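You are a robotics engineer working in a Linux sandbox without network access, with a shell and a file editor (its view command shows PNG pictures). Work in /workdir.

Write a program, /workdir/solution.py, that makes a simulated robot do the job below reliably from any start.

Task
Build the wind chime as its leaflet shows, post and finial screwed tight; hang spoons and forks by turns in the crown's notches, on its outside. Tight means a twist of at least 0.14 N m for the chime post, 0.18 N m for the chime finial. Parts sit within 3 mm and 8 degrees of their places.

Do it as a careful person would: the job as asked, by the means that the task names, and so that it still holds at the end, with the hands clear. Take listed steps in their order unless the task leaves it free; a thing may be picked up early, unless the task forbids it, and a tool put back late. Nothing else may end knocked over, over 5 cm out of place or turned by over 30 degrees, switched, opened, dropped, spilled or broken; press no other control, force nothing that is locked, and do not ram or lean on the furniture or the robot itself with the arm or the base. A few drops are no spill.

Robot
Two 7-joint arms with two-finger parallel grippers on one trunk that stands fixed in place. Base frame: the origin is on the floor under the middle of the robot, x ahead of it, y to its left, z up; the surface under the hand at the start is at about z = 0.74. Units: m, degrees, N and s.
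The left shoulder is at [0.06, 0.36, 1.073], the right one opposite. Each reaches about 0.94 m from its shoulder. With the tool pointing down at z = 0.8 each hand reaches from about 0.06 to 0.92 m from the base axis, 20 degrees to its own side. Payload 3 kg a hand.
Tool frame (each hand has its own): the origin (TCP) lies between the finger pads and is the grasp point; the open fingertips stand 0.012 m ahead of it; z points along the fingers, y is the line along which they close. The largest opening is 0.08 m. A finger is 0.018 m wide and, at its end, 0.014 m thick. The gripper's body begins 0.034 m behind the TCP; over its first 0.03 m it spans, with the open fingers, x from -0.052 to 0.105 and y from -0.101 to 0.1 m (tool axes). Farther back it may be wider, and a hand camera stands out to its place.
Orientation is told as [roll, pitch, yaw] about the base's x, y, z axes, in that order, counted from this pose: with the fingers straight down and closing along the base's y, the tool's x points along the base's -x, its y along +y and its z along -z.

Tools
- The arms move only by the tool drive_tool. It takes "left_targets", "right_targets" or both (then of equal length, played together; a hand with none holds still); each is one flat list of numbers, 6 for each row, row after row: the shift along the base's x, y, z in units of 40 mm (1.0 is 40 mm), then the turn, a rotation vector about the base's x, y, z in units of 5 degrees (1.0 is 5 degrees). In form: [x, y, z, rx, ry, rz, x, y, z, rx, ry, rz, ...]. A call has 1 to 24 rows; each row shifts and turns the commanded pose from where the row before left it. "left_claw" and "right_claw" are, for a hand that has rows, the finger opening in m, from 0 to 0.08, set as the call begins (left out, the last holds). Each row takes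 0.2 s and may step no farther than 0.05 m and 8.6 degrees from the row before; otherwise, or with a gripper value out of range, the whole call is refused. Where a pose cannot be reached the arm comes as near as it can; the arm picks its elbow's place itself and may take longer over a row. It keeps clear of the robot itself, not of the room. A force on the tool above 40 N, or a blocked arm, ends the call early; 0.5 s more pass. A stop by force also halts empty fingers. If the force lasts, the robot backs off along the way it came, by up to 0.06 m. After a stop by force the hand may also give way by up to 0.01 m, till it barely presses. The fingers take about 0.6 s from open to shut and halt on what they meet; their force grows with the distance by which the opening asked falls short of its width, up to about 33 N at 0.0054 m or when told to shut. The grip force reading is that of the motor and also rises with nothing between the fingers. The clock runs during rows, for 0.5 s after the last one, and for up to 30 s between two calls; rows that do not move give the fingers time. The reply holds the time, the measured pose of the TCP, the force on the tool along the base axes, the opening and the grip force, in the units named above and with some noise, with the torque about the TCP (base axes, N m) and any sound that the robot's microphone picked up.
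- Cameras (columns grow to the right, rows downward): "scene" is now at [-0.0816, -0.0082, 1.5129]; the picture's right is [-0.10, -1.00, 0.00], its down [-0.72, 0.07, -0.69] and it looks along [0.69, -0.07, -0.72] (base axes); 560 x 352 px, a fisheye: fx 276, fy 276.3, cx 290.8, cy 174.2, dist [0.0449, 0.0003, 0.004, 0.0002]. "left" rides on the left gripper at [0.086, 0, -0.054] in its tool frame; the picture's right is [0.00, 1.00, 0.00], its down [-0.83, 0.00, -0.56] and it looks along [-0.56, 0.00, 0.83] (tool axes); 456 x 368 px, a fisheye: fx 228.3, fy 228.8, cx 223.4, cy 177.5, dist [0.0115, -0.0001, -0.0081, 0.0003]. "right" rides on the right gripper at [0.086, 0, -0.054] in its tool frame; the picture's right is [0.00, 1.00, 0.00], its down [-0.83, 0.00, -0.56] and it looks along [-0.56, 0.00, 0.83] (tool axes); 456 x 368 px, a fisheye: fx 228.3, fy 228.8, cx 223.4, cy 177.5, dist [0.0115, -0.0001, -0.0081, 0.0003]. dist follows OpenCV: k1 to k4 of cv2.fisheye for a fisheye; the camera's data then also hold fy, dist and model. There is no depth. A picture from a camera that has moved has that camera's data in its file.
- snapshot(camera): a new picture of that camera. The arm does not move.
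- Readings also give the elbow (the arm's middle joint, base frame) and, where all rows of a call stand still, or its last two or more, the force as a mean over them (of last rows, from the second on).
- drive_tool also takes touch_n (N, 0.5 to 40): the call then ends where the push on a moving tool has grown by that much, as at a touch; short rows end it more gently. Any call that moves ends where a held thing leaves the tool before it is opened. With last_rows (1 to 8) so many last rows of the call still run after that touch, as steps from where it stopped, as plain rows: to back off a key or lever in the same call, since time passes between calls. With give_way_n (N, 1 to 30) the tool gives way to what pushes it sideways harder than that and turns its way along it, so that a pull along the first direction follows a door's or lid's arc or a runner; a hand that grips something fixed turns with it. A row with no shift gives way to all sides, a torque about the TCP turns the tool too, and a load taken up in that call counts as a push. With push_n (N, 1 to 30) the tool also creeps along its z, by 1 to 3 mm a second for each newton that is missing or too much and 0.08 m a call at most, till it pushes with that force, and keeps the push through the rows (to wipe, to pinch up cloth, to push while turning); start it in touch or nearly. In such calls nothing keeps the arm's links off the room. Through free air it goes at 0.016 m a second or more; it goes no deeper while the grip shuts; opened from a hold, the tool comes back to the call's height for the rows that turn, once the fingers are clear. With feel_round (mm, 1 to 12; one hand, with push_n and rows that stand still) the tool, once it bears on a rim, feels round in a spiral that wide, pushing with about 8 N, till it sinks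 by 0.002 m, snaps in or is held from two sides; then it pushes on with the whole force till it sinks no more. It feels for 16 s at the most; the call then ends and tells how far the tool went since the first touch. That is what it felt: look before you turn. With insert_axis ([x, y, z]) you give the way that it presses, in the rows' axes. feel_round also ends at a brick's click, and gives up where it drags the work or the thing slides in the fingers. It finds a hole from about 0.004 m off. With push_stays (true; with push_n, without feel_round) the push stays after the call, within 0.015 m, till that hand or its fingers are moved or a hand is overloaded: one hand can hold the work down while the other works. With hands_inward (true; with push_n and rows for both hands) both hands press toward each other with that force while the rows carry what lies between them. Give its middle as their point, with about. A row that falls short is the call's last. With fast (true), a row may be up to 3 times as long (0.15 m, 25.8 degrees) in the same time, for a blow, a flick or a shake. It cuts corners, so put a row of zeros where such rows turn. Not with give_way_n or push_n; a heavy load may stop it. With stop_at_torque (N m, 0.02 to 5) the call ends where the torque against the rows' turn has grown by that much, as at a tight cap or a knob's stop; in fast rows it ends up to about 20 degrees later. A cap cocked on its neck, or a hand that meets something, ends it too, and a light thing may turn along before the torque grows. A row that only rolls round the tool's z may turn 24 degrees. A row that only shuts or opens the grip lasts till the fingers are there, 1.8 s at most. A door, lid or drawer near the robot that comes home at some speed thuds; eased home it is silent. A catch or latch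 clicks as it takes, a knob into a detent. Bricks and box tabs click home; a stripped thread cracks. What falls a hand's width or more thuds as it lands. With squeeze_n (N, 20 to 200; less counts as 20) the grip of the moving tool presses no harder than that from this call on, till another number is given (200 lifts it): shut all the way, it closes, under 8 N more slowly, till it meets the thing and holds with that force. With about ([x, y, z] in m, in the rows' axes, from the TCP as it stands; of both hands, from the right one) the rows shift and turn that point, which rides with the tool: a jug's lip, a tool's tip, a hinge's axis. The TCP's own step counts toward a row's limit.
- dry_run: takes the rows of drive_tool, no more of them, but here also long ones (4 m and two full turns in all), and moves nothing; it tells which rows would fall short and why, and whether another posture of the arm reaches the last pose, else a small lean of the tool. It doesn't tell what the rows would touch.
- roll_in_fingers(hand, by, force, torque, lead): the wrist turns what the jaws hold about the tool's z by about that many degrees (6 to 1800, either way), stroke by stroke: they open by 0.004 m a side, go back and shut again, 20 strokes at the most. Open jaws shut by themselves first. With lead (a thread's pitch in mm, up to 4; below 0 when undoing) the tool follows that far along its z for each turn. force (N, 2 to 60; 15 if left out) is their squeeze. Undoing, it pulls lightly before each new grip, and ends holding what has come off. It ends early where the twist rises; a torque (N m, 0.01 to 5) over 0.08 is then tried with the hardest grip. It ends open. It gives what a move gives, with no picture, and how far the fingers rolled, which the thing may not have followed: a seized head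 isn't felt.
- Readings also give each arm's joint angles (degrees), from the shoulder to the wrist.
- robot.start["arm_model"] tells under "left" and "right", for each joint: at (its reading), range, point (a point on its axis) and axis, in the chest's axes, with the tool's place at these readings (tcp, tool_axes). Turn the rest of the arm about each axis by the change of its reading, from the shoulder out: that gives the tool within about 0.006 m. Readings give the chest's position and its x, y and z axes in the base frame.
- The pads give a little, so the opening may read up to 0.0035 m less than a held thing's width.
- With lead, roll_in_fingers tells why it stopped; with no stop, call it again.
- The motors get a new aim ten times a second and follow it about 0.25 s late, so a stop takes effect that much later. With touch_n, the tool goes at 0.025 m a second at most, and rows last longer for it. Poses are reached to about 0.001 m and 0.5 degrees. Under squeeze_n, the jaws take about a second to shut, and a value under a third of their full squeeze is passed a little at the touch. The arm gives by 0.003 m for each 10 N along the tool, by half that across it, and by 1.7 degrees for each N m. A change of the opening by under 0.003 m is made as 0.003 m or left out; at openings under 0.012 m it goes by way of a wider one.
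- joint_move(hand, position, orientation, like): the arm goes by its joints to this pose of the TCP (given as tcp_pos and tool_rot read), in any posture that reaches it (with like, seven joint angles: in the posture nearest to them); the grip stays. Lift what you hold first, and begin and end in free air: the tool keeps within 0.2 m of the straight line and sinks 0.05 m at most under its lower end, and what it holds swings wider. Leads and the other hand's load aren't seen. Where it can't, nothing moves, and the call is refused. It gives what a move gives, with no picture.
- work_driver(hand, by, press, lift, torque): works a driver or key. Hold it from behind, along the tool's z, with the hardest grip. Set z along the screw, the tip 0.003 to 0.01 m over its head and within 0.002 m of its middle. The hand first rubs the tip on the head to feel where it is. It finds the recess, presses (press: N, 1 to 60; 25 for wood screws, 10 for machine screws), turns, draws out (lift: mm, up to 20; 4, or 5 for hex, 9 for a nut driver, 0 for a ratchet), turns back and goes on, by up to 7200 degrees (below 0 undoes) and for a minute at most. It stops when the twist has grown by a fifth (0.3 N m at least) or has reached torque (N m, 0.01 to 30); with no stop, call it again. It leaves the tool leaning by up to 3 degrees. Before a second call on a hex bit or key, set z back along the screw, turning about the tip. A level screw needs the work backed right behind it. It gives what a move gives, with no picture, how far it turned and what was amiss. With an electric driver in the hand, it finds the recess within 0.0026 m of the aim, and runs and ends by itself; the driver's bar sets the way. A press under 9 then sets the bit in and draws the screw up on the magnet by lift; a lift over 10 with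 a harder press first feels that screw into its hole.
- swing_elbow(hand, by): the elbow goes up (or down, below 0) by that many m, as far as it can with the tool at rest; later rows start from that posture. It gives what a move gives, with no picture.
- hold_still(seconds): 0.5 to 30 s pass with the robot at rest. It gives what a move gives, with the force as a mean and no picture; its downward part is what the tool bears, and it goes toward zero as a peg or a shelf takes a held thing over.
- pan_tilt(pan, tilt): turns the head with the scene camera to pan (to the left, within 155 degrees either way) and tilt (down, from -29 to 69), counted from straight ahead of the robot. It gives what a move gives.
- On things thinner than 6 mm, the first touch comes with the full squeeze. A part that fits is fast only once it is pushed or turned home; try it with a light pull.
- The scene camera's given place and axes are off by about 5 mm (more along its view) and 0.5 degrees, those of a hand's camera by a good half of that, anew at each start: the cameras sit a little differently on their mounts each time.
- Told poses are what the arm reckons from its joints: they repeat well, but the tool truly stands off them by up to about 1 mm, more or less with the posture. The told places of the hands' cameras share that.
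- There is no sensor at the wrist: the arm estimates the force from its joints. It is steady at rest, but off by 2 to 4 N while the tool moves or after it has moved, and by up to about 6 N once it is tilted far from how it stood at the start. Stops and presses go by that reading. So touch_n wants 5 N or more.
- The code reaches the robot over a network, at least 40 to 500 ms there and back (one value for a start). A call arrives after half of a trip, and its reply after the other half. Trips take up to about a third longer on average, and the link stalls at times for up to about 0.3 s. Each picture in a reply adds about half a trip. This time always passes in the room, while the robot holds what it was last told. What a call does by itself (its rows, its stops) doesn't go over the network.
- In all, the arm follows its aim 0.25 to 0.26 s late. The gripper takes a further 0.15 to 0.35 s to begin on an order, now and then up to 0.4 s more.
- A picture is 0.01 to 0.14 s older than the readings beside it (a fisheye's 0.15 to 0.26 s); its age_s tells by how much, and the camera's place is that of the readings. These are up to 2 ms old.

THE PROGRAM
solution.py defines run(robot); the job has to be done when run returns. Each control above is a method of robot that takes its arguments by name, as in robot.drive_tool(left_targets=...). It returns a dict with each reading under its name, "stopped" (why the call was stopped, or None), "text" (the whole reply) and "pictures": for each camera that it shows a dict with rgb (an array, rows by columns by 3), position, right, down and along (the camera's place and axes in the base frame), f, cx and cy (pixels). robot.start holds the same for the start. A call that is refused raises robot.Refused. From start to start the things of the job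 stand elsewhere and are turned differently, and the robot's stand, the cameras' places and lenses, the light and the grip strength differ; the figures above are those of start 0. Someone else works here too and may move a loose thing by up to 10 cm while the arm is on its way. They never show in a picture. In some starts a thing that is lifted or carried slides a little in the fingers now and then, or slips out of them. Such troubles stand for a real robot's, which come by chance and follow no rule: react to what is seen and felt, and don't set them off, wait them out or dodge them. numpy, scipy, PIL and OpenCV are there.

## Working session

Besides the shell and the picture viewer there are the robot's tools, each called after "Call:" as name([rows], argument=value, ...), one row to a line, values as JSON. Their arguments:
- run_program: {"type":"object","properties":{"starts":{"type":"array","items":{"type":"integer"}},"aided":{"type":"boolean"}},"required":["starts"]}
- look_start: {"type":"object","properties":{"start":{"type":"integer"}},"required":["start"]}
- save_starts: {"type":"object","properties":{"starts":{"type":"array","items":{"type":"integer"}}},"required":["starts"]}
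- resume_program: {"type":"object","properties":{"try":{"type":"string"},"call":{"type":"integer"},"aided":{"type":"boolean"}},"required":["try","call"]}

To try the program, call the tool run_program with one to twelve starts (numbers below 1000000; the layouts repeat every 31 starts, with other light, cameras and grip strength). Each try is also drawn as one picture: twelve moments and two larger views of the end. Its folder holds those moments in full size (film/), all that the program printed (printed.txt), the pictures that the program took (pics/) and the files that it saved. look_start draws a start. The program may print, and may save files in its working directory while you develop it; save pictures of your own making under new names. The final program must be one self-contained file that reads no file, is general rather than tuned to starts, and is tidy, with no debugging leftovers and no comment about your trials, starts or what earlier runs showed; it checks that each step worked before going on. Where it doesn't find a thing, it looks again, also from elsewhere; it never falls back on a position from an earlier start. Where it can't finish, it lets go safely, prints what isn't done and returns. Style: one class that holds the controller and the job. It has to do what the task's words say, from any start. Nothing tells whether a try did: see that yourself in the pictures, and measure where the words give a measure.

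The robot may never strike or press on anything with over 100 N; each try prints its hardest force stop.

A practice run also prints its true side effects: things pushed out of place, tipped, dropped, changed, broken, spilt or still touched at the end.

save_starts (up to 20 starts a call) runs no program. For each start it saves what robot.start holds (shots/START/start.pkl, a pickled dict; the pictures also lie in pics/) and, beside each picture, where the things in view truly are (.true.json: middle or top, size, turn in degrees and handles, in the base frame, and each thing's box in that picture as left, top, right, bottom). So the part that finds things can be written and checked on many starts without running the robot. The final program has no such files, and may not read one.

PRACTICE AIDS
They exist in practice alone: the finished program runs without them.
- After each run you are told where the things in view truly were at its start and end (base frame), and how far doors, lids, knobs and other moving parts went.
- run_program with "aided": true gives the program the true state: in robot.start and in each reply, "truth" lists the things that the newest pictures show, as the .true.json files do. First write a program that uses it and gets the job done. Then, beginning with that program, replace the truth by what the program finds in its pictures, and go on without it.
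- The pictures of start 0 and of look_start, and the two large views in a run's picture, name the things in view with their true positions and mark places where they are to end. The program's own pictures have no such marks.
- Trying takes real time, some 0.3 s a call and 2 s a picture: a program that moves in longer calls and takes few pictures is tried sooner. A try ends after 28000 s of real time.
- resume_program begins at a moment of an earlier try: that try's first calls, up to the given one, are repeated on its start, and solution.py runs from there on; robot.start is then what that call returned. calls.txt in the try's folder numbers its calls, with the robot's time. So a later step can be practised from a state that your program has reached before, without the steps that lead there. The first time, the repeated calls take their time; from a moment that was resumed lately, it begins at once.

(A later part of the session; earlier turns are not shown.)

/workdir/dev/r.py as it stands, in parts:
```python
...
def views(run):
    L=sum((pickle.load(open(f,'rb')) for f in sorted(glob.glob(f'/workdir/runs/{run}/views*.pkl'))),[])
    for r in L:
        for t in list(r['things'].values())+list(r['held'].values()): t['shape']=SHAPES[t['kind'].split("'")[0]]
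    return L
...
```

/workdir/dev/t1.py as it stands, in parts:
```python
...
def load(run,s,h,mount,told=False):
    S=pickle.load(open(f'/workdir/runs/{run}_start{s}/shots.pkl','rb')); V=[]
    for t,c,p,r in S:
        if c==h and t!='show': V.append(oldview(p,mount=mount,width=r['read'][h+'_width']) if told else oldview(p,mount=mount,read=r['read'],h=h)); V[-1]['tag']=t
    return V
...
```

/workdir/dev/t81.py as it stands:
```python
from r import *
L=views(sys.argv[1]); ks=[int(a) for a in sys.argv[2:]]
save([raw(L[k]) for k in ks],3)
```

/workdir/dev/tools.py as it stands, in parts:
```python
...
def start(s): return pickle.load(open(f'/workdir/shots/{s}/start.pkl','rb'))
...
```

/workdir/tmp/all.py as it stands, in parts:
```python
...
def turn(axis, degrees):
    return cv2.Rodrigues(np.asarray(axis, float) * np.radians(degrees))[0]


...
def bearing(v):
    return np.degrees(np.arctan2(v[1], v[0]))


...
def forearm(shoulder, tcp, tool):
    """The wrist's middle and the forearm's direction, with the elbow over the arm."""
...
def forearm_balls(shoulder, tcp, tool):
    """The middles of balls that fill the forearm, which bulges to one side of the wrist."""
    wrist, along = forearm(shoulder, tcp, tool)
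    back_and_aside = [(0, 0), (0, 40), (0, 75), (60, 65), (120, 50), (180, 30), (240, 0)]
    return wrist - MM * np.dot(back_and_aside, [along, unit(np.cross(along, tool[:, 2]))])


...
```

```bash
cd /workdir; cat src/d_room.py; cat dev/r.py | head -40
```

```text
# ---------------------------------------------------------------- things and the room round them

def new_thing(kind, place, yaw=0.0):
    return dict(kind=kind, shape=SHAPES[kind], place=np.array(place, float), axes=turn(UP, yaw), support=0.0)


def refit(views, thing, shift, rise, tilt=0.0, spin=0.0, reaches=(4, 3, 2, 2, 1.5, 1.5)):
    """A copy of the thing fitted to the views, given how far off it may be (mm and degrees)."""
    thing = dict(thing, slack=slack_of(shift, rise, tilt, spin))
    fit(views, [thing], reaches)
    return thing


def best_fit(views, trials, last=(3, 2, 2)):
    """Fits several guesses at a thing, the better ones more closely, and gives the best."""
    for reaches, count in (((4, 3), 10), (last, 1)):
        for trial in trials:
            fit(views, [trial], reaches)
        trials = sorted(trials, key=lambda other: other["doubt"] - other["support"])[:count]
    return trials[0]


def relocate(views, thing, step, rise, tilt=0.0, spin=0.0, count=19, lifts=(0,), spins=(0,)):
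    """Like refit, but from places some mm apart round about, since an outline may catch on the wrong edges."""
    return best_fit(views, [dict(thing, place=thing["place"] + MM * (step * way + lift * UP),
                                 axes=turn(UP, degrees) @ thing["axes"], slack=slack_of(step, rise, tilt, spin),
                                 doubt=0.02 * np.linalg.norm(way) + 0.002 * abs(degrees))
                            for way in LATTICE[:count] for lift in lifts for degrees in spins])


def resting_pose(views, thing, floor):
    """A copy of a small or flat part fitted to close views, of all the ways in which it may rest on a floor."""
    if thing["kind"] == "finial":
        return dict(finial_pose(views, thing, floor, True), views=views, floor=floor)
    upright = tipped(thing, 0, 0, floor)
    others = [tipped(thing, *way, floor) for way in itertools.product(range(0, 360, 30), TILTS[thing["kind"]])]
    trials = [dict(guess, place=guess["place"] + MM * (3 * way + 1.5 * UP), slack=slack_of(3, 1.5, *looseness(guess)), doubt=0)
              for guess in others for way in LATTICE[:7]]
    return max(relocate(views, upright, 2, 1.5, *looseness(upright), lifts=(0, 2.5)), best_fit(views, trials),
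               key=lambda other: other["support"] + 0.03 * stands(other))


def tint(view, thing):
    """How much of a turned body's place in a view has its colour."""
    points = surface(thing)
    points = points[~hidden_by(dict(thing, shape=dict(profile=thing["shape"]["profile"])), points, view["eye"])]
    inward = np.cross(np.cross(points - thing["place"], thing["axes"][:, 2]), thing["axes"][:, 2])
    total, seen = colour_plan([view], thing["shape"]["colour"], (points + 0.002 * unit(inward))[None])
    return total.sum() / (seen.sum() + 1)


def held_pose(view, thing):
    """A copy of a thing between the fingers fitted to their camera's view; it may have slid down and pivoted."""
    tcp, closing, trials = view["tcp"], view["tool"][:, 1], []
    ahead, play = np.cross(closing, UP), 0 if thing["kind"] == "finial" else 2
    ways = list(itertools.product(range(-2, 11, 2), np.unique(play * np.arange(-9, 10)), [0]))
    if thing["kind"] in ENDS:
        ways += itertools.product((0, 3, 6), range(-12, 13, 4), (-10, -7, -4, 4, 7, 10))
    for slide, pivot, roll in ways:
        swing = turn(ahead, roll) @ turn(closing, pivot)
        place = tcp + swing @ (thing["place"] - tcp) - slide * MM * UP
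        shifts = [np.r_[MM * way, 0, 0, 0] for way in (1.5 * UP, 0.2 * closing, 0.2 * ahead)]
        turns = [np.radians(np.r_[np.cross(axis, place - tcp), axis])
                 for axis in (play * closing, 0.6 * ahead, looseness(thing)[1] * UP)]
        trials.append(dict(thing, place=place, axes=swing @ thing["axes"], slack=np.transpose(shifts + turns),
                           doubt=0.004 * (abs(slide) + abs(pivot) + abs(roll))))
    return best_fit([view], trials, (3, 2, 1.5, 1.5))


def carried(held, tcp, tool):
    """A thing that is known in the tool frame, in the base frame."""
    return dict(held, place=tcp + tool @ held["place"], axes=tool @ held["axes"])


def point_of(thing, height):
    return thing["place"] + height * thing["axes"][:, 2]


def grip_of(thing):
    """The grasp point in a thing's own axes and its width there: the usual ones, unless it has others for now."""
    height, width = GRIPS[thing["kind"]]
    return thing.get("grip", (height * MM * UP, width * MM))


def grasp_point(thing):
    return thing["place"] + thing["axes"] @ grip_of(thing)[0]


def opening_for(thing):
    return grip_of(thing)[1] + 0.016


def without(thing, *keys):
    return {key: value for key, value in thing.items() if key not in keys}


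def stands(thing):
    return thing["axes"][2, 2] > 0.975


def radius_of(thing):
    return np.linalg.norm((surface(thing) - thing["place"]) @ thing["axes"][:, :2], axis=1).max()


def middle_of(thing):
    profile = thing["shape"].get("profile")
    return point_of(thing, -thing["shape"]["half"][0] if profile is None else profile[:, 1].max() / 2)


def tipped(thing, toward, degrees, floor):
    """An upright part tipped toward a heading about its middle, and resting on a floor."""
    other = dict(thing, axes=turn(heading(toward + 90), degrees) @ turn(UP, bearing(thing["axes"][:, 0])))
    other["place"] = other["place"] + middle_of(thing) - middle_of(other)
    return dict(other, place=other["place"] + (floor - surface(other)[:, 2].min()) * UP)


def surface(thing):
    """Points all over a thing."""
    shape = thing["shape"]
    if "surface" not in shape:
        points = [along_wires(shape["wires"], 0.008)[0]] if "wires" in shape else []
        profile = shape.get("profile", [])
        for a, b in zip(profile[1:], profile[2:]):
            for r, z in np.linspace(a, b, int(np.linalg.norm(b - a) / 0.006) + 1, endpoint=False):
                angle = np.linspace(0, 2 * np.pi, int(r / MM) + 4, endpoint=False)
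                points.append(np.stack([r * np.cos(angle), r * np.sin(angle), np.full_like(angle, z)], 1))
        shape["surface"] = np.vstack(points)
    return thing["place"] + shape["surface"] @ thing["axes"].T


def hand_boxes(width):
    """The spans along the tool's axes of boxes round one half of a hand and its wrist."""
    w = width / 2 / MM
    return MM * np.array([
        [(-9, 9), (w, w + 14), (5, 12)], [(-9, 9), (w, w + 24), (-5, 5)],
        [(-11, 11), (w, w + 30), (-12, -5)], [(-11, 11), (w, w + 36), (-34, -12)],
        [(-24, 24), (0, 101), (-50, -34)], [(-32, 32), (0, 101), (-110, -50)],
        [(-52, -24), (0, 18), (-85, -41)], [(24, 96), (0, 20), (-85, -47)], [(96, 115), (0, 20), (-90, -60)],
        [(-55, 55), (0, 55), (-200, -110)], [(-90, 90), (0, 90), (-330, -200)]])


def forearm(shoulder, tcp, tool):
    """The wrist's middle and the forearm's direction, with the elbow over the arm."""
    span = tcp - 0.207 * tool[:, 2] - shoulder
    span -= 0.088 * unit(span - (span @ tool[:, 2]) * tool[:, 2])
    length = np.linalg.norm(span)
    slope = 12 + np.degrees(np.arccos(min((length ** 2 + 0.393 ** 2 - 0.327 ** 2) / (2 * 0.393 * length), 1)))
    return shoulder + span, turn(heading(bearing(span) + 90), slope) @ span / length


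def forearm_balls(shoulder, tcp, tool):
    """The middles of balls that fill the forearm, which bulges to one side of the wrist."""
    wrist, along = forearm(shoulder, tcp, tool)
    back_and_aside = [(0, 0), (0, 40), (0, 75), (60, 65), (120, 50), (180, 30), (240, 0)]
    return wrist - MM * np.dot(back_and_aside, [along, unit(np.cross(along, tool[:, 2]))])


def gap(boxes, tcp, tool, points):
    """The distance from a hand's boxes to the nearest point."""
    local = (points - tcp) @ tool
    local[:, 1] = np.abs(local[:, 1])
    local = local[((local > boxes[..., 0].min(0) - 0.03) & (local < boxes[..., 1].max(0) + 0.03)).all(1)]
    beyond = np.maximum(np.maximum(boxes[..., 0] - local[:, None], local[:, None] - boxes[..., 1]), 0)
    return float(np.sqrt((beyond ** 2).sum(-1).min(initial=0.03 ** 2)))


def corners(boxes, tcp, tool):
    local = np.array([boxes[:, [0, 1, 2], [x, 1, z]] * (1, y, 1) for x in (0, 1) for y in (-1, 1) for z in (0, 1)])
    return tcp + local.reshape(-1, 3) @ tool.T


def in_rack(rack, name):
    """A spoon or fork as it hangs on its rail."""
    return dict(new_thing(name.split()[0], rack["place"] + rack["axes"] @ SLOTS[name]), axes=rack["axes"])


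def inside(plate, points):
    """How far points lie within the outline of the board or the rack."""
    local = (points - plate["place"]) @ plate["axes"]
    return (plate["shape"]["half"] - np.abs(local[..., :2])).min(-1)


def looseness(thing):
    """How many degrees a loose thing's tilt and heading may be off from what was last seen."""
    if not stands(thing):
        return 4, 4
    return {"disc": (4, 0), "dome": (2, 0), "crown": (1, 6), "board": (0, 3), "rack": (0, 3),
            "post": (0.5, 0), "spoon": (2, 2), "fork": (2, 2)}.get(thing["kind"], (0, 0))


def upright_guesses(kind, place):
    return [new_thing(kind, place, yaw) for yaw in range(0, 45 if kind == "crown" else 1, 9)]


# ---------------------------------------------------------------- fallen spoons and forks

def toppled(kind, middle, toward, tilt, flip):
    """A spoon or fork whose top is tipped toward a heading, resting on a floor with its middle over a place."""
    axes = turn(UP, toward) @ turn([0, 1, 0], tilt) @ turn(UP, flip)
    piece = dict(new_thing(kind, middle + 0.068 * axes[:, 2]), axes=axes, fallen=True)
    return dict(piece, place=piece["place"] + (middle[2] - surface(piece)[:, 2].min()) * UP)


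def leaning_guesses(kind, rack):
    """The ways in which a spoon or fork may stand on the rack's base against a rail."""
    for (x, side), tilt, flip in itertools.product(((-40, 1), (-40, -1), (40, 1)), (9, 15, 21, 27), (0, 180)):
        piece = toppled(kind, 0.01 * UP, 90 - 90 * side, tilt, flip)
        points = surface(piece)
        front = (side * points[(points[:, 2] > 0.118) & (points[:, 2] < 0.134), 0]).max()
        for y in range(-110, 111, 5):
            place = piece["place"] + (x * MM - side * (front + 0.0012), y * MM, 0)
            yield dict(piece, place=rack["place"] + rack["axes"] @ place, axes=rack["axes"] @ piece["axes"])


def lying_guesses(kind, place, yaw):
    """The ways in which a spoon or fork may lie about a place, along a heading."""
    rests = [*itertools.product((84, 91), (0, 180)), (90, 90), (90, -90), (62, 180), (73, 180)]
    for toward, rest, along, aside in itertools.product((yaw, yaw + 180), rests, (-16, -8, 0, 8, 16), (-3, 0, 3)):
        yield toppled(kind, place + MM * turn(UP, yaw) @ (along, aside, 0), toward, *rest)


def likeness(views, piece):
    """How well a fitted spoon or fork lies on edges, and stands out in colour from the ground on both sides."""
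    heights = np.linspace(-130, -5, 26)
    middle = np.stack([np.interp(heights, [-84, -58], [8, 0]), 0 * heights, heights], 1)
    aside = np.outer(np.interp(heights, [-136, -114, -99, -90, -58, -22], [15, 18, 16, 8, 8, 12]), (0, 1, 0))
    lines = piece["place"] + MM * np.array([middle, middle - aside, middle + aside]) @ piece["axes"].T
    shares = []
    for view in views:
        logs = np.log(sample(view["rgb"], project(view, lines)) + 8)
        logs -= 0.6 * logs.mean(-1, keepdims=True)
        to_one, across, to_other = np.linalg.norm(logs - np.roll(logs, -1, 0), axis=-1)
        shares += list(np.clip((np.minimum(to_one, to_other) - across / 2) / 0.15, 0, 1)[in_sight(view, lines).all(0)])
    return piece["support"] + 0.6 * sum(shares) / (len(shares) + 8)


def fallen_poses(views, guesses):
    """Fits guesses at a fallen spoon or fork; gives the best for each of a few places, the best first."""
    for reaches in ((4, 3), (4, 3, 2, 2)):
        guesses = [refit(views, guess, 3, 2, 4, 4, reaches) for guess in guesses]
        for piece in guesses:
            piece["merit"] = likeness(views, piece)
        guesses = sorted(guesses, key=lambda piece: -piece["merit"])[:60]
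    return [piece for k, piece in enumerate(guesses)
            if all(apart(middle_of(piece), middle_of(better)) > 0.03 for better in guesses[:k])]


def pinches(thing):
    """Any ways of getting the fingers round a fallen thing, the surest first: grip, opening and yaws."""
    if thing["kind"] not in ENDS:
        middle = (middle_of(thing) - thing["place"]) @ thing["axes"]
        span = 2 * np.linalg.norm(surface(thing) - middle_of(thing), axis=1).max()
        yield (middle, span), min(span + 0.012, 0.08), range(-220, 241, 10)
        return
    yaw = attitude_along(thing)[0]
    for askew, (point, width) in itertools.product(range(0, 71, 10), [ENDS[thing["kind"]], *PINCHES]):
        opening = (width + 0.018 * np.sin(np.radians(askew))) / np.cos(np.radians(askew)) + 0.012
        if opening < 0.08 and askew < (25 if width > 0.02 else 90):
            yield (point, width), opening, [yaw + 180 * k + aside for k in range(-1, 4) for aside in {askew, -askew}]


def attitude_along(piece):
    """The yaw and lean of a hand that points down a spoon's or fork's handle, with its camera off the hook's side."""
    yaw, axis = bearing(piece["axes"][:, 1]) - 90, piece["axes"][:, 2]
    return yaw, np.degrees(np.arctan2(-axis @ heading(yaw), axis[2]))


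def righting_lean(held):
    """The lean of a hand at which the thing that it holds stands upright."""
    return np.degrees(np.arctan2(-held["axes"][0, 2], -held["axes"][2, 2]))


def laying_lean(held, lean):
    """The lean at which a hand, now at some lean, sets down what it holds: standing if it can, else lying level."""
    upright = righting_lean(held)
    if held["kind"] in ENDS:
        return np.clip(wrap(upright + 100, 180) - 10, -46, 26)
    if "grip" in held:
        return np.clip(lean, -46, 26)
    if abs(upright) > 30:
        return max(upright - np.sign(upright) * (94 if held["kind"] == "finial" else 90), -46)
    return upright
from v import *
def views(run):
    L=sum((pickle.load(open(f,'rb')) for f in sorted(glob.glob(f'/workdir/runs/{run}/views*.pkl'))),[])
    for r in L:
        for t in list(r['things'].values())+list(r['held'].values()): t['shape']=SHAPES[t['kind'].split("'")[0]]
    return L
def mk(r,mount=None):
    v=make_view(r['pic'],r['tcp'],r['tool'],r['width'],mount or r['mount'],r['cloth']); v['raw']=r['pic']['rgb']; return v
def tru(r,n): return [t for t in r['truth'] or [] if n in t['name']]
def raw(r,k=1): return cv2.resize(np.ascontiguousarray(r['pic']['rgb'][::-1,::-1,::-1]),None,fx=k,fy=k)
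```

```bash
cd /workdir/dev; cat v.py | head -40; python t81.py 044_start91 172 173 174; sed -n '2338,2345p;2440,2471p' ../runs/044_start91/log.txt | cut -c1-150 | grep -av "check_grip" | sed 's/ F .* w / w /'
```

```text
import sys,pickle,glob
sys.path.insert(0,'/workdir/dev')
import tools as T
_src=''.join(open(f).read() for f in sorted(glob.glob('/workdir/src/*.py'))); open('/workdir/tmp/all.py','w').write(_src); exec(compile(_src,'/workdir/tmp/all.py','exec'))
np.set_printoptions(precision=4,suppress=True,linewidth=200)
CAMERA_PLACE = np.array([0.0864, 0.0, -0.0545])
CAMERA_AXES = np.array([[0, 1, 0], [-0.8272, 0, -0.5619], [-0.5619, 0, 0.8272]])
def nominal(): return [CAMERA_PLACE.copy(),CAMERA_AXES.copy()]
def oldview(p,width=0.08,mount=None,read=None,h=None):
    if read: tcp=np.array(read[h+'_tcp_pos']); R=T.rpy(*read[h+'_tool_rot']); width=read[h+'_width']
    else:
        R=Rotation.from_matrix(np.array([p['right'],p['down'],p['along']]).T@CAMERA_AXES).as_matrix(); tcp=p['position']-R@CAMERA_PLACE
    v=make_view(p,tcp,R,width,mount or nominal()); v['raw']=p['rgb']; return v
def overlay(v,things,size=420,pad=8,dots=True,box=None):
    O=[outline(v,t) for t in things]; P=np.vstack([o[1] for o in O])
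    if len(P)==0: P=project(v,things[0]['place'])[None]
    c=(P.min(0)+P.max(0))/2; half=(P.max(0)-P.min(0)).max()/2+pad
    if box: c,half=project(v,np.array(box[0],float)),box[1]
    k=size/2/half; M=np.array([[-k,0,size/2+k*c[0]],[0,-k,size/2+k*c[1]]])
    raw=v['raw'] if 'raw' in v else v['rgb'].astype(np.uint8)
    im=cv2.warpAffine(np.ascontiguousarray(raw[...,::-1]),M,(size,size),flags=cv2.INTER_CUBIC)
    if dots:
        for p in P: cv2.circle(im,tuple(np.round((M@[p[0],p[1],1])*8).astype(int)),8,(255,255,0),-1,cv2.LINE_AA,3)
    return im
def save(ims,n=4,name='a'): cv2.imwrite(f'/workdir/tmp/{name}.png',T.tile(ims,n))
def plane(v,o,ex,ey,w,h,res,grid=0.005):
    u=(np.arange(int(w/res))-int(w/res)/2+.5)*res; y=(np.arange(int(h/res))-int(h/res)/2+.5)*res
    P=np.asarray(o,float)+u[None,:,None]*np.asarray(ex,float)+y[:,None,None]*np.asarray(ey,float)
    uv=project(v,P).astype(np.float32)
    im=cv2.remap(np.ascontiguousarray(v['raw'][...,::-1]),uv[...,0],uv[...,1],cv2.INTER_CUBIC)
    H,W=im.shape[:2]
    for i in range(-40,41):
        for j in range(-40,41):
            x=int(round(W/2-.5+i*grid/res)); y=int(round(H/2-.5+j*grid/res))
            if 0<=x<W and 0<=y<H: cv2.circle(im,(x,y),2 if i==j==0 else 1,(255,255,0) if (i and j) else (255,0,255),-1)
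    return im
  fallen [ 0.6196 -0.3264  0.741 ] 1.19 (np.float64(-264.9583984350854), np.float64(83.85597749799949))
#938 hang fork 2
 #938 pick_up fork 2
  #938 grasp right fork 2 .
   #938 close_in right fork 2 .
    #938 study fork 2
      .939 drive r t2062 [0.6335, -0.3418, 0.8528] [0.0, 0.0, -46.8] w 0.0797 0.0 q 15 24 -13 122 9 35 42
   #953 headroom right [[[-0.009, 0.009], [0.0068, 0.0208], [0.005, 0.012]], [[-0.009, 0.009], [0.0068, 0.0308], [-0.005, 0.005]], [[-0.011, 0.011], [
   #953 headroom right [[[-0.009, 0.009], [0.0068, 0.0208], [0.005, 0.012]], [[-0.009, 0.009], [0.0068, 0.0308], [-0.005, 0.005]], [[-0.011, 0.011], [
   #953 headroom right [[[-0.009, 0.009], [0.0068, 0.0208], [0.005, 0.012]], [[-0.009, 0.009], [0.0068, 0.0308], [-0.005, 0.005]], [[-0.011, 0.011], [
   #953 headroom right [[[-0.009, 0.009], [0.0068, 0.0208], [0.005, 0.012]], [[-0.009, 0.009], [0.0068, 0.0308], [-0.005, 0.005]], [[-0.011, 0.011], [
   #953 headroom right [[[-0.009, 0.009], [0.0068, 0.0208], [0.005, 0.012]], [[-0.009, 0.009], [0.0068, 0.0308], [-0.005, 0.005]], [[-0.011, 0.011], [
   #953 headroom right [[[-0.009, 0.009], [0.0068, 0.0208], [0.005, 0.012]], [[-0.009, 0.009], [0.0068, 0.0308], [-0.005, 0.005]], [[-0.011, 0.011], [
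   #953 headroom right [[[-0.009, 0.009], [0.0068, 0.0208], [0.005, 0.012]], [[-0.009, 0.009], [0.0068, 0.0308], [-0.005, 0.005]], [[-0.011, 0.011], [
   #953 headroom right [[[-0.009, 0.009], [0.0068, 0.0208], [0.005, 0.012]], [[-0.009, 0.009], [0.0068, 0.0308], [-0.005, 0.005]], [[-0.011, 0.011], [
   #953 headroom right [[[-0.009, 0.009], [0.0068, 0.0208], [0.005, 0.012]], [[-0.009, 0.009], [0.0068, 0.0308], [-0.005, 0.005]], [[-0.011, 0.011], [
   #953 headroom right [[[-0.009, 0.009], [0.0068, 0.0208], [0.005, 0.012]], [[-0.009, 0.009], [0.0068, 0.0308], [-0.005, 0.005]], [[-0.011, 0.011], [
      .954 drive r t2085 [0.5958, -0.3813, 0.7654] [-0.1, -16.4, -85.1] w 0.0137 40.3 q 25 34 -23 128 -10 20 100
 #954 regrip
      .955 drive r t2090 [0.5956, -0.3813, 1.053] [-0.2, -16.3, -85.0] w 0.0137 39.8 q 31 -1 -29 123 -20 59 98
      .956 drive r t2092 [0.5954, -0.3814, 1.101] [-0.1, -16.3, -85.0] w 0.0137 39.9 q 31 -4 -28 119 -20 66 97
      .957 drive r t2098 [0.5546, -0.103, 1.1007] [0.2, 31.1, -80.5] w 0.0137 40.6 q 39 -2 -20 120 35 61 83
      .958 drive r t2099 [0.5514, -0.0795, 1.1012] [0.2, 35.2, -79.9] w 0.0137 39.7 q 40 -1 -19 120 40 60 81
  #958 hand_over right left (-80,35)
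      .959 drive l t2101 [0.4196, 0.4498, 1.2496] [-0.1, -0.2, 0.2] w 0.0367 0.1 q -13 -33 -1 124 0 88 -13
      .960 drive l t2105 [0.5193, 0.1069, 1.2493] [0.2, -35.1, -80.1] w 0.0367 0.1 q 24 -18 -3 120 32 63 -71
      .961 drive l t2106 [0.5639, 0.018, 1.2288] [0.0, -34.9, -79.9] w 0.0367 0.0 q 27 -4 1 109 33 57 -66
      view 173
      .963 drive l t2108 [0.5378, 0.0023, 1.2135] [0.0, -35.0, -79.9] w 0.0367 0.1 q 28 -7 3 114 33 53 -65
      view 174
```

View /workdir/tmp/a.png

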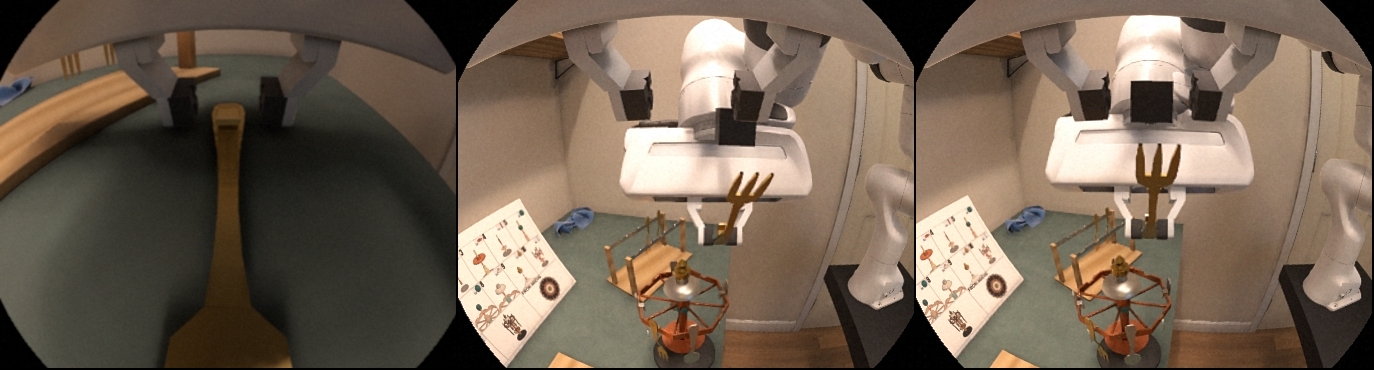

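```bash
cd /workdir/dev; cat > t101.py <<'E'
from r import *
import sys
for run in sys.argv[1:]:
    L=views(run)
    for k,r in enumerate(L):
        if 'hand_over' in r['stage'] and r['held']:
            giver=list(r['held'])[0]; name=r['held'][giver]['name']
            print(run,k,r['stage'][-40:],r['hand'],r['tcp'],[(t['name'],t.get('middle'),t.get('size')) for t in (r['truth'] or []) if t['name'].split()[0]==name.split()[0] and (t.get('middle') or [0,0,0])[2]>1.0])
E
python t101.py 044_start91 044_start89 044_start92 044_start94 044_start93| cut -c1-220; grep -a -n "INJECT\|Trouble\|Not done\|  pinch\|  fallen\|  passed" ../runs/044_start{89,92,93,94}/log.txt | sed 's/np.float64//g; s/\([0-9]\.[0-9][0-9][0-9]\)[0-9]*/\1/g; s/.*044_start//; s/.log.txt//' | cut -c1-110
```

```text
044_start91 137 /hang fork 1/regrip/hand_over right left left [0.5577 0.0444 1.1994] []
044_start91 138 /hang fork 1/regrip/hand_over right left left [0.5301 0.0273 1.1825] []
044_start91 139 /hang fork 1/regrip/hand_over left right right [ 0.5275 -0.1266  1.1272] []
044_start91 140 /hang fork 1/regrip/hand_over left right right [ 0.5546 -0.1053  1.1177] []
044_start91 141 /hang fork 1/regrip/hand_over right left left [0.5611 0.0364 1.0931] []
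044_start91 142 /hang fork 1/regrip/hand_over right left left [0.5319 0.0236 1.074 ] []
044_start91 143 /hang fork 1/regrip/hand_over left right right [ 0.5274 -0.115   1.1396] []
044_start91 144 /hang fork 1/regrip/hand_over left right right [ 0.5546 -0.0968  1.122 ] []
044_start91 173 /hang fork 2/regrip/hand_over right left left [0.5639 0.018  1.2288] []
044_start91 174 /hang fork 2/regrip/hand_over right left left [0.5378 0.0023 1.2135] []
044_start89 108 hang spoon 1/regrip/hand_over right left left [0.5632 0.0179 1.053 ] []
044_start89 109 hang spoon 1/regrip/hand_over right left left [0.5365 0.0008 1.0379] []
044_start89 110 hang spoon 1/regrip/hand_over right left left [0.5627 0.0171 1.0534] []
044_start89 111 hang spoon 1/regrip/hand_over right left left [0.5356 0.0008 1.0387] []
044_start89 112 hang spoon 1/regrip/hand_over right left left [0.5619 0.018  1.0536] []
044_start89 113 hang spoon 1/regrip/hand_over right left left [0.5354 0.0013 1.0378] []
044_start92 112 hang spoon 2/regrip/hand_over right left left [0.5639 0.0163 1.0544] []
044_start92 113 hang spoon 2/regrip/hand_over right left left [0.5369 0.0011 1.0383] []
044_start92 114 hang spoon 2/regrip/hand_over right left left [0.5636 0.0178 1.0532] []
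044_start92 115 hang spoon 2/regrip/hand_over right left left [0.5378 0.0024 1.0386] []
044_start92 116 hang spoon 2/regrip/hand_over right left left [0.5628 0.0175 1.0535] []
044_start92 117 hang spoon 2/regrip/hand_over right left left [ 0.5351 -0.0006  1.038 ] []
044_start94 124 hang spoon 2/regrip/hand_over right left left [0.5623 0.0165 1.0529] []
044_start94 125 hang spoon 2/regrip/hand_over right left left [0.5359 0.0002 1.0383] []
044_start94 126 hang spoon 2/regrip/hand_over right left left [0.5637 0.017  1.0529] []
044_start94 127 hang spoon 2/regrip/hand_over right left left [ 0.5371 -0.0002  1.0376] []
044_start94 128 hang spoon 2/regrip/hand_over right left left [0.5632 0.0166 1.0528] []
044_start94 129 hang spoon 2/regrip/hand_over right left left [ 0.5349 -0.0009  1.0365] []
044_start94 130 hang spoon 2/regrip/hand_over right left left [0.563  0.0162 1.0537] []
044_start94 131 hang spoon 2/regrip/hand_over right left left [ 0.5366 -0.0013  1.0372] []
044_start94 132 hang spoon 2/regrip/hand_over right left left [0.564  0.0171 1.0519] []
044_start94 133 hang spoon 2/regrip/hand_over right left left [ 0.537  -0.0003  1.0383] []
89:1415:Trouble: the finial has turned in the fingers
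89:1651:INJECT spoon 1 [0.550 0.034 0.972]
89:1656:Trouble: the spoon 1 has turned in the fingers
89:1709:  passed [-0.7  3.9  0. ] [ 0.7 -1.2 -0.6] 0.14
89:1734:Trouble: the left hand misses the spoon 1
89:1805:  passed [-0.2  1.3 -0.5] [ 1.7 -0.8  0.9] 0.12
89:1830:Trouble: the left hand misses the spoon 1
89:1870:Trouble: the right arm touches something
89:1925:  passed [-0.3  2.4  0.6] [ 1.5 -0.6  0.9] 0.11
89:1946:Trouble: the left hand misses the spoon 1
89:1995:Trouble: the right arm touches something
89:1996:Not done: spoon 1
92:648:Trouble: the tube slipped out of the fingers
92:1767:INJECT spoon 2 [ 0.658 -0.135  0.971]
92:1772:Trouble: the spoon 2 has turned in the fingers
92:1800:Trouble: the right arm touches something
92:1823:Trouble: the right arm touches something
92:1875:  passed [1.7 3.6 1.2] [ 1.2  1.1 -0.6] 0.17
92:1891:Trouble: the left hand misses the spoon 2
92:1957:  passed [0.2 0.9 0.5] [ 1.5 -0.1 -0.1] 0.15
92:1982:Trouble: the left hand misses the spoon 2
92:2057:  passed [-1.4  3.3  0.2] [-0.  -0.7 -0. ] 0.17
92:2078:Trouble: the left hand misses the spoon 2
92:2079:Not done: spoon 2
93:2155:INJECT fork 2 [ 0.702 -0.179  0.972]
93:2160:Trouble: the fork 2 has turned in the fingers
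93:2226:  fallen [ 0.712 -0.206  0.742] 1.21 ((-257.760), (81.794))
93:2231:  pinch right (array([ 0.008,  0.   , -0.116]), 0.021) 0.036 [ 0.701 -0.159  0.755] ((112.239), 12)
93:2251:Trouble: the right arm touches something
93:2337:  fallen [ 0.712  -0.206  0.742] 1.23 ((-257.838), (81.853))
93:2342:  pinch right (array([ 0.004,  0.   , -0.07 ]), 0.005) 0.020 [ 0.711 -0.201  0.753] ((-87.838), 0)
93:2369:Trouble: the right arm touches something
93:2471:  fallen [ 0.711 -0.207  0.742] 1.22 ((-257.995), (81.906))
93:2476:  pinch right (array([ 0.008,  0.   , -0.128]), 0.021) 0.036 [ 0.699 -0.148  0.755] ((112.004), 18)
93:2513:Trouble: the right arm touches something
93:2615:  fallen [ 0.711 -0.206  0.743] 1.21 ((-257.798), (81.689))
93:2620:  pinch right (array([ 0.008,  0.   , -0.128]), 0.021) 0.036 [ 0.699 -0.147  0.755] ((112.201), 18)
93:2657:Trouble: the right arm touches something
93:2759:  fallen [ 0.712  -0.207  0.742] 1.21 ((-257.834), (81.732))
93:2764:  pinch right (array([ 0.008,  0.   , -0.128]), 0.021) 0.036 [ 0.699 -0.148   0.755] ((112.165), 18)
93:2801:Trouble: the right arm touches something
93:2802:Not done: fork 2
93:2888:INJECT fork 3 [ 0.753 -0.273  0.948]
93:2898:Trouble: the fork 3 has turned in the fingers
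93:3012:  fallen [ 0.712 -0.207  0.743] 1.18 ((-257.822), (82.068))
93:3017:  pinch right (array([ 0.008,  0.   , -0.116]), 0.021) 0.036 [ 0.702  -0.159  0.755] ((112.177), 12)
93:3054:Trouble: the right arm touches something
93:3156:  fallen [ 0.712 -0.208  0.742] 1.19 ((-257.993), (82.186))
93:3161:  pinch right (array([ 0.008,  0.   , -0.128]), 0.021) 0.036 [ 0.699 -0.149  0.755] ((112.006), 18)
93:3198:Trouble: the right arm touches something
93:3300:  fallen [ 0.712 -0.209   0.743] 1.18 ((-258.029), (82.565))
93:3305:  pinch right (array([ 0.008,  0.   , -0.128]), 0.021) 0.036 [ 0.699 -0.149  0.755] ((111.970), 18)
93:3342:Trouble: the right arm touches something
93:3444:  fallen [ 0.712 -0.207   0.742] 1.22 ((-257.832), (81.871))
93:3449:  pinch right (array([ 0.008,  0.   , -0.128]), 0.021) 0.036 [ 0.699 -0.147  0.755] ((112.167), 18)
93:3486:Trouble: the right arm touches something
93:3588:  fallen [ 0.712 -0.208  0.743] 1.2 ((-257.918), (82.305))
93:3593:  pinch right (array([ 0.008,  0.   , -0.128]), 0.021) 0.036 [ 0.699 -0.148  0.755] ((112.081), 18)
93:3630:Trouble: the right arm touches something
93:3631:Not done: fork 3
93:3726:INJECT fork 4 [ 0.709 -0.077  0.973 ]
93:3737:Trouble: the fork 4 has turned in the fingers
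93:3863:  fallen [ 0.791 -0.075  0.740] 1.04 ((-175.778), (88.477))
93:3868:Trouble: the fork 4 is out of reach
93:3869:Not done: fork 4
94:1612:INJECT spoon 2 [ 0.532 -0.107   0.973]
94:1617:Trouble: the spoon 2 has turned in the fingers
94:1664:  passed [0.3 3.3 1.3] [ 0.6  2.  -0.2] 0.14
94:1675:Trouble: the left hand misses the spoon 2
94:1731:  passed [-2.1  2.8  1.1] [ 0.7  0.  -1.5] 0.13
94:1748:Trouble: the left hand misses the spoon 2
94:1804:  passed [-2.2  1.3  0.4] [ 0.2 -0.4 -1.1] 0.14
94:1817:Trouble: the left hand misses the spoon 2
94:1873:  passed [-2.8  1.7  0.3] [ 0.3  0.9 -1.9] 0.13
94:1886:Trouble: the left hand misses the spoon 2
94:1942:  passed [-2.1  2.1  0.8] [ 0.3 -0.6 -0.9] 0.13
94:1953:Trouble: the left hand misses the spoon 2
94:1954:Not done: spoon 2
```

```bash
cd /workdir; for s in 89 91 92 93; do echo == $s; grep -a -B2 "leant on" runs/044_start$s/log.txt | grep -av "check_grip\|hardest\|^--" | sed 's/ F .* w / w /' | cut -c1-130 | head -12; done; grep -a -l "leant on" runs/0{3,4}*/log.txt | tr '\n' ' '
```

```text
== 89
      .667 drive r t1602 [0.5763, -0.257, 1.1811] [0.1, 45.9, -158.4] w 0.0259 0.1 q 63 -37 -52 142 -49 22 -157
    >> 667 the right forearm leant on something, up to 32 N
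      .722 drive r t1772 [0.5751, -0.2409, 1.1902] [0.1, 45.0, 177.3] w 0.0259 0.0 q -102 43 128 136 -76 50 -113
    >> 722 the right forearm leant on something, up to 17 N
 #722 regrip
      .723 drive r t1777 [0.5658, -0.1817, 1.1898] [-0.1, 42.5, 82.0] w 0.0259 0.1 q -105 -16 131 90 -24 103 -58
    >> 723 the right forearm leant on something, up to 6 N
 #724 put_down right [0.6304, -0.0333, 0.7404]
      .725 drive r t1792 [0.5736, -0.2367, 1.2191] [1.0, 45.2, 176.5] w 0.0259 0.1 q -103 42 131 134 -72 53 -115
    >> 725 the right forearm leant on something, up to 75 N
      .748 drive r t1864 [0.5725, -0.2259, 1.1908] [0.5, 44.5, 154.7] w 0.0259 0.1 q -70 61 122 130 -92 96 -89
    >> 748 the right forearm leant on something, up to 27 N
== 91
      .981 drive r t2152 [0.6506, -0.3551, 0.7595] [0.1, -17.2, 10.5] w 0.0137 39.8 q 10 38 -4 122 48 4 -50
    >> 981 the right forearm leant on something, up to 31 N
 #981 regrip
      .982 drive r t2158 [0.6473, -0.3522, 1.0351] [0.1, -16.6, 10.8] w 0.0137 39.7 q 33 2 -33 127 8 35 -16
    >> 982 the right forearm leant on something, up to 29 N
      .986 drive r t2173 [0.6526, -0.3557, 0.7608] [0.0, -17.4, 10.5] w 0.0137 40.3 q 12 38 -6 121 51 5 -53
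    >> 986 the right forearm leant on something, up to 35 N
 #986 regrip
      .987 drive r t2179 [0.649, -0.3524, 1.0347] [0.1, -16.6, 10.8] w 0.0137 40.1 q 36 3 -36 126 8 35 -17
    >> 987 the right forearm leant on something, up to 35 N
      .991 drive r t2194 [0.6519, -0.3552, 0.7613] [0.0, -17.4, 10.4] w 0.0137 40.0 q 13 38 -7 121 53 6 -54
    >> 991 the right forearm leant on something, up to 35 N
== 92
      .711 drive r t1599 [0.5652, -0.2579, 1.1806] [0.5, 45.8, -158.3] w 0.0259 0.0 q 61 -39 -50 144 -51 23 -155
    >> 711 the right forearm leant on something, up to 38 N
 #711 regrip
      .712 drive r t1604 [0.5594, -0.1973, 1.1807] [-0.1, 43.2, 106.4] w 0.0259 0.1 q 42 -2 -9 109 -41 88 -66
    >> 712 the right forearm leant on something, up to 7 N
 #713 put_down right [0.6272, -0.0338, 0.7399]
      .714 drive r t1630 [0.5631, -0.2544, 1.21] [0.5, 45.5, -159.4] w 0.0259 0.0 q 60 -40 -46 141 -47 28 -156
    >> 714 the right forearm leant on something, up to 20 N
 #714 regrip
      .715 drive r t1635 [0.5579, -0.1952, 1.2098] [-0.1, 43.1, 105.2] w 0.0259 0.1 q 41 -2 -7 105 -41 92 -68
    >> 715 the right forearm leant on something, up to 13 N
      .718 drive r t1662 [0.5637, -0.2551, 1.2403] [0.3, 45.7, -159.2] w 0.0259 0.0 q 60 -40 -44 138 -43 31 -160
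== 93
   #913 raise_elbow right
      .914 drive r t1732 [0.7047, -0.1664, 0.7897] [-0.2, -11.9, 112.4] w 0.0369 0.0 q 8 45 8 95 9 42 -106
    >> 914 the right forearm leant on something, up to 26 N
  #914 headroom right [[[-0.009, 0.009], [0.02, 0.034], [0.005, 0.012]], [[-0.009, 0.009], [0.02, 0.044], [-0.005, 0.005]], [[-0.0
      .915 drive r t1734 [0.7037, -0.1661, 0.7891] [0.1, -12.1, 112.4] w 0.0399 0.0 q 7 45 8 95 9 42 -106
    >> 915 the right forearm leant on something, up to 6 N
   #947 raise_elbow right
      .948 drive r t1808 [0.7184, -0.2017, 0.7977] [1.3, 0.5, -88.1] w 0.0201 0.0 q 4 44 11 97 -12 39 108
    >> 948 the right forearm leant on something, up to 50 N
  #948 headroom right [[[-0.009, 0.009], [0.02, 0.034], [0.005, 0.012]], [[-0.009, 0.009], [0.02, 0.044], [-0.005, 0.005]], [[-0.0
      .949 drive r t1810 [0.718, -0.201, 0.7967] [0.9, 0.6, -88.1] w 0.0402 0.0 q 4 44 11 97 -11 39 108
    >> 949 the right forearm leant on something, up to 9 N
runs/030_start18/log.txt runs/037_start57/log.txt runs/037_start58/log.txt runs/037_start59/log.txt runs/037_start61/log.txt runs/037_start62/log.txt runs/037_start63/log.txt runs/037_start64/log.txt runs/037_start66/log.txt runs/042_start70/log.txt runs/044_start89/log.txt runs/044_start91/log.txt runs/044_start92/log.txt runs/044_start93/log.txt 
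```

View /workdir/runs/044_start93/film.png

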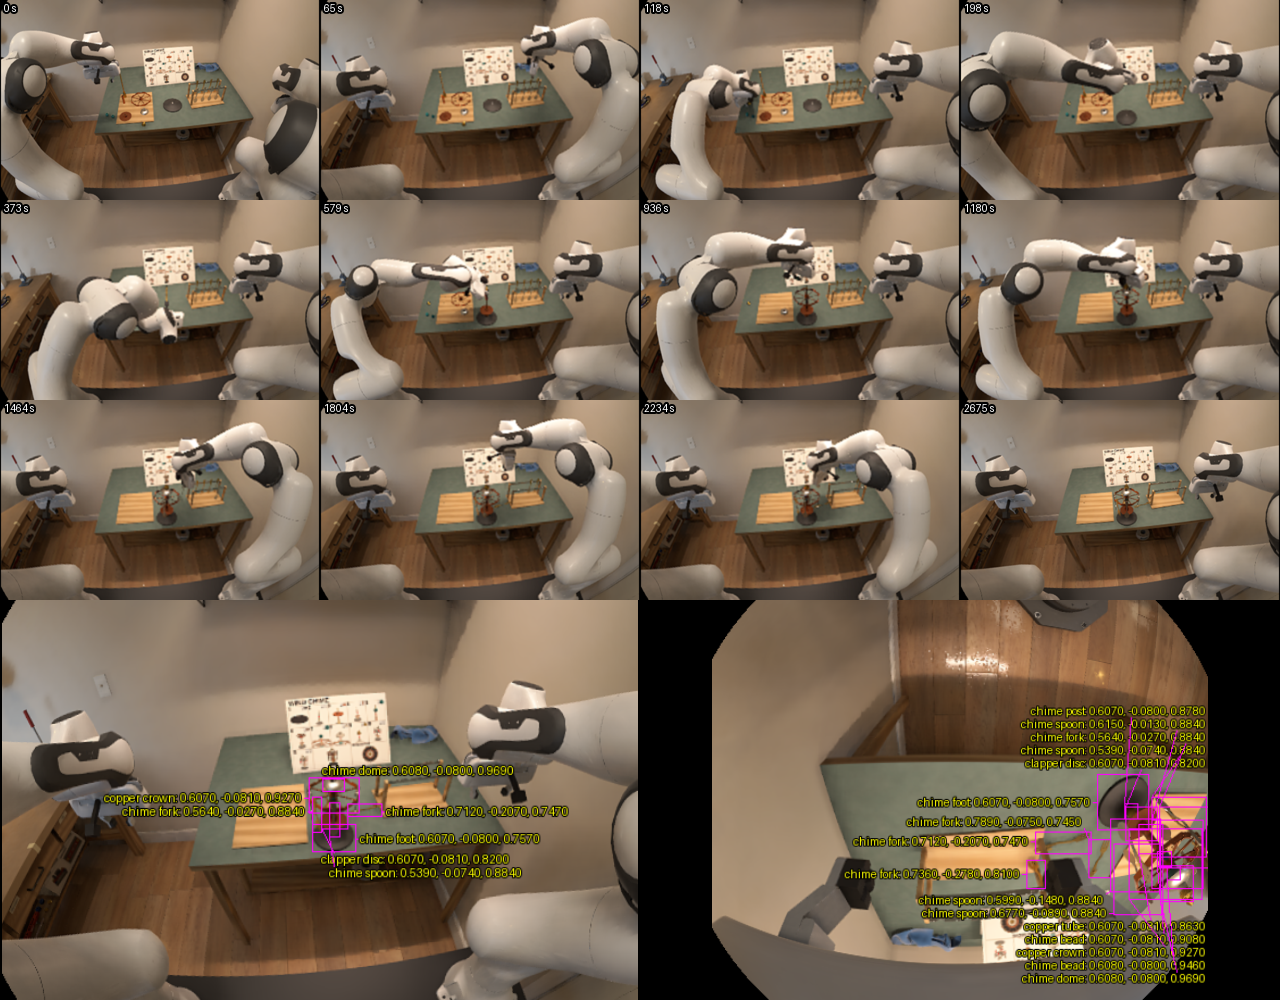

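```bash
cd /workdir/dev; cat > fk.py <<'E'
from r import *
AM=pickle.load(open('/workdir/shots/0/start.pkl','rb'))['arm_model']
def fk(hand,q):
    m=AM[hand]; P=np.array(m['point'],float); A=np.array(m['axis'],float); tcp=np.array(m['tcp'],float); T=np.array(m['tool_axes'],float)
    for j in range(7):
        R=turn(A[j],q[j]-m['at'][j]); o=P[j].copy()
        P[j+1:]=o+(P[j+1:]-o)@R.T; A[j+1:]=A[j+1:]@R.T; tcp=o+R@(tcp-o); T=T@R.T
    return P+(0,0,1.073),A,tcp+(0,0,1.073),T
if __name__=='__main__':
    print(AM['right']['range'], AM['left']['range'])
    for run,n,q in (('044_start93',0,(8,45,8,95,9,42,-106)),('044_start93',0,(4,44,11,97,-12,39,108)),('044_start91',0,(10,38,-4,122,48,4,-50)),('044_start89',0,(63,-37,-52,142,-49,22,-157))):
        P,A,tcp,T=fk('right',q); L=views(run); th=L[-3]['things']
        print(run,'tcp',tcp.round(3),'elbow',P[3].round(3),'p5',P[4].round(3),'wrist',P[5].round(3),'a6',A[5].round(2),'a5',A[4].round(2))
        sh=P[1]; w,al=forearm(sh,tcp,T.T); print('  model wrist',w.round(3),al.round(2),'balls',forearm_balls(sh,tcp,T.T)[[2,4,6]].round(3).tolist())
        print('  foot',th['foot']['place'].round(3),'rack',th['rack']['place'].round(3),round(bearing(th['rack']['axes'][:,0])), 'finial' in th)
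E
python fk.py; grep -a "^wall" ../runs/044_start{89,91,93}/log.txt
```

```text
[[-164.0, 164.0], [-99.0, 99.0], [-164.0, 164.0], [6.0, 174.0], [-164.0, 164.0], [-33.0, 179.0], [-209.0, 119.0]] [[-164.0, 164.0], [-99.0, 99.0], [-164.0, 164.0], [6.0, 174.0], [-164.0, 164.0], [-33.0, 179.0], [-209.0, 119.0]]
044_start93 tcp [ 0.706 -0.162  0.793] elbow [ 0.337 -0.309  1.239] p5 [ 0.634 -0.213  1.   ] wrist [ 0.634 -0.213  1.   ] a6 [-0.11  0.97  0.2 ] a5 [ 0.61  0.23 -0.76]
  model wrist [ 0.635 -0.221  0.999] [ 0.63  0.15 -0.76] balls [[0.635, -0.295, 0.984], [0.56, -0.288, 1.081], [0.485, -0.257, 1.182]]
  foot [ 0.607 -0.081  0.74 ] rack [ 0.751 -0.387  0.74 ] 5 True
044_start93 tcp [ 0.717 -0.197  0.797] elbow [ 0.336 -0.325  1.244] p5 [ 0.631 -0.23   1.003] wrist [ 0.631 -0.23   1.003] a6 [-0.36  0.93 -0.  ] a5 [ 0.6   0.23 -0.76]
  model wrist [ 0.627 -0.219  1.003] [ 0.62  0.15 -0.77] balls [[0.645, -0.292, 1.002], [0.565, -0.286, 1.095], [0.479, -0.256, 1.188]]
  foot [ 0.607 -0.081  0.74 ] rack [ 0.751 -0.387  0.74 ] 5 True
044_start91 tcp [ 0.652 -0.358  0.759] elbow [ 0.316 -0.321  1.271] p5 [ 0.526 -0.31   0.939] wrist [ 0.526 -0.31   0.939] a6 [0.61 0.76 0.23] a5 [ 0.35  0.   -0.94]
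  model wrist [ 0.506 -0.363  0.931] [ 0.29 -0.   -0.96] balls [[0.435, -0.353, 0.909], [0.424, -0.356, 1.031], [0.437, -0.363, 1.16]]
  foot [ 0.604 -0.142  0.74 ] rack [ 0.768 -0.413  0.741] -22 True
044_start89 tcp [ 0.575 -0.256  1.18 ] elbow [ 0.05  -0.523  1.356] p5 [ 0.398 -0.364  1.266] wrist [ 0.398 -0.364  1.266] a6 [-0.6   0.75 -0.28] a5 [ 0.79  0.47 -0.4 ]
  model wrist [ 0.375 -0.316  1.263] [ 0.84  0.12 -0.53] balls [[0.36, -0.378, 1.225], [0.264, -0.372, 1.301], [0.173, -0.344, 1.389]]
  foot [ 0.63  -0.033  0.74 ] rack [ 0.693 -0.368  0.74 ] -25 True
../runs/044_start89/log.txt:wall -0.6449999999999998
../runs/044_start91/log.txt:wall -0.7349999999999999
../runs/044_start93/log.txt:wall -0.6949999999999998
```

```bash
cd /workdir; ls runs/044_start93/film; python -c "
import cv2,glob,numpy as np
f=sorted(glob.glob('runs/044_start93/film/*.png'))
I=[cv2.imread(x) for x in f]; print([i.shape for i in I][:2])
J=[cv2.resize(I[k],(700,440)) for k in (5,8,9,10)]
cv2.imwrite('tmp/a.png',np.vstack([np.hstack(J[:2]),np.hstack(J[2:])]))"
```

```text
00_0s.png
01_65s.png
02_118s.png
03_198s.png
04_373s.png
05_579s.png
06_936s.png
07_1180s.png
08_1464s.png
09_1804s.png
10_2234s.png
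11_2675s.png
[(400, 640, 3), (400, 640, 3)]
```

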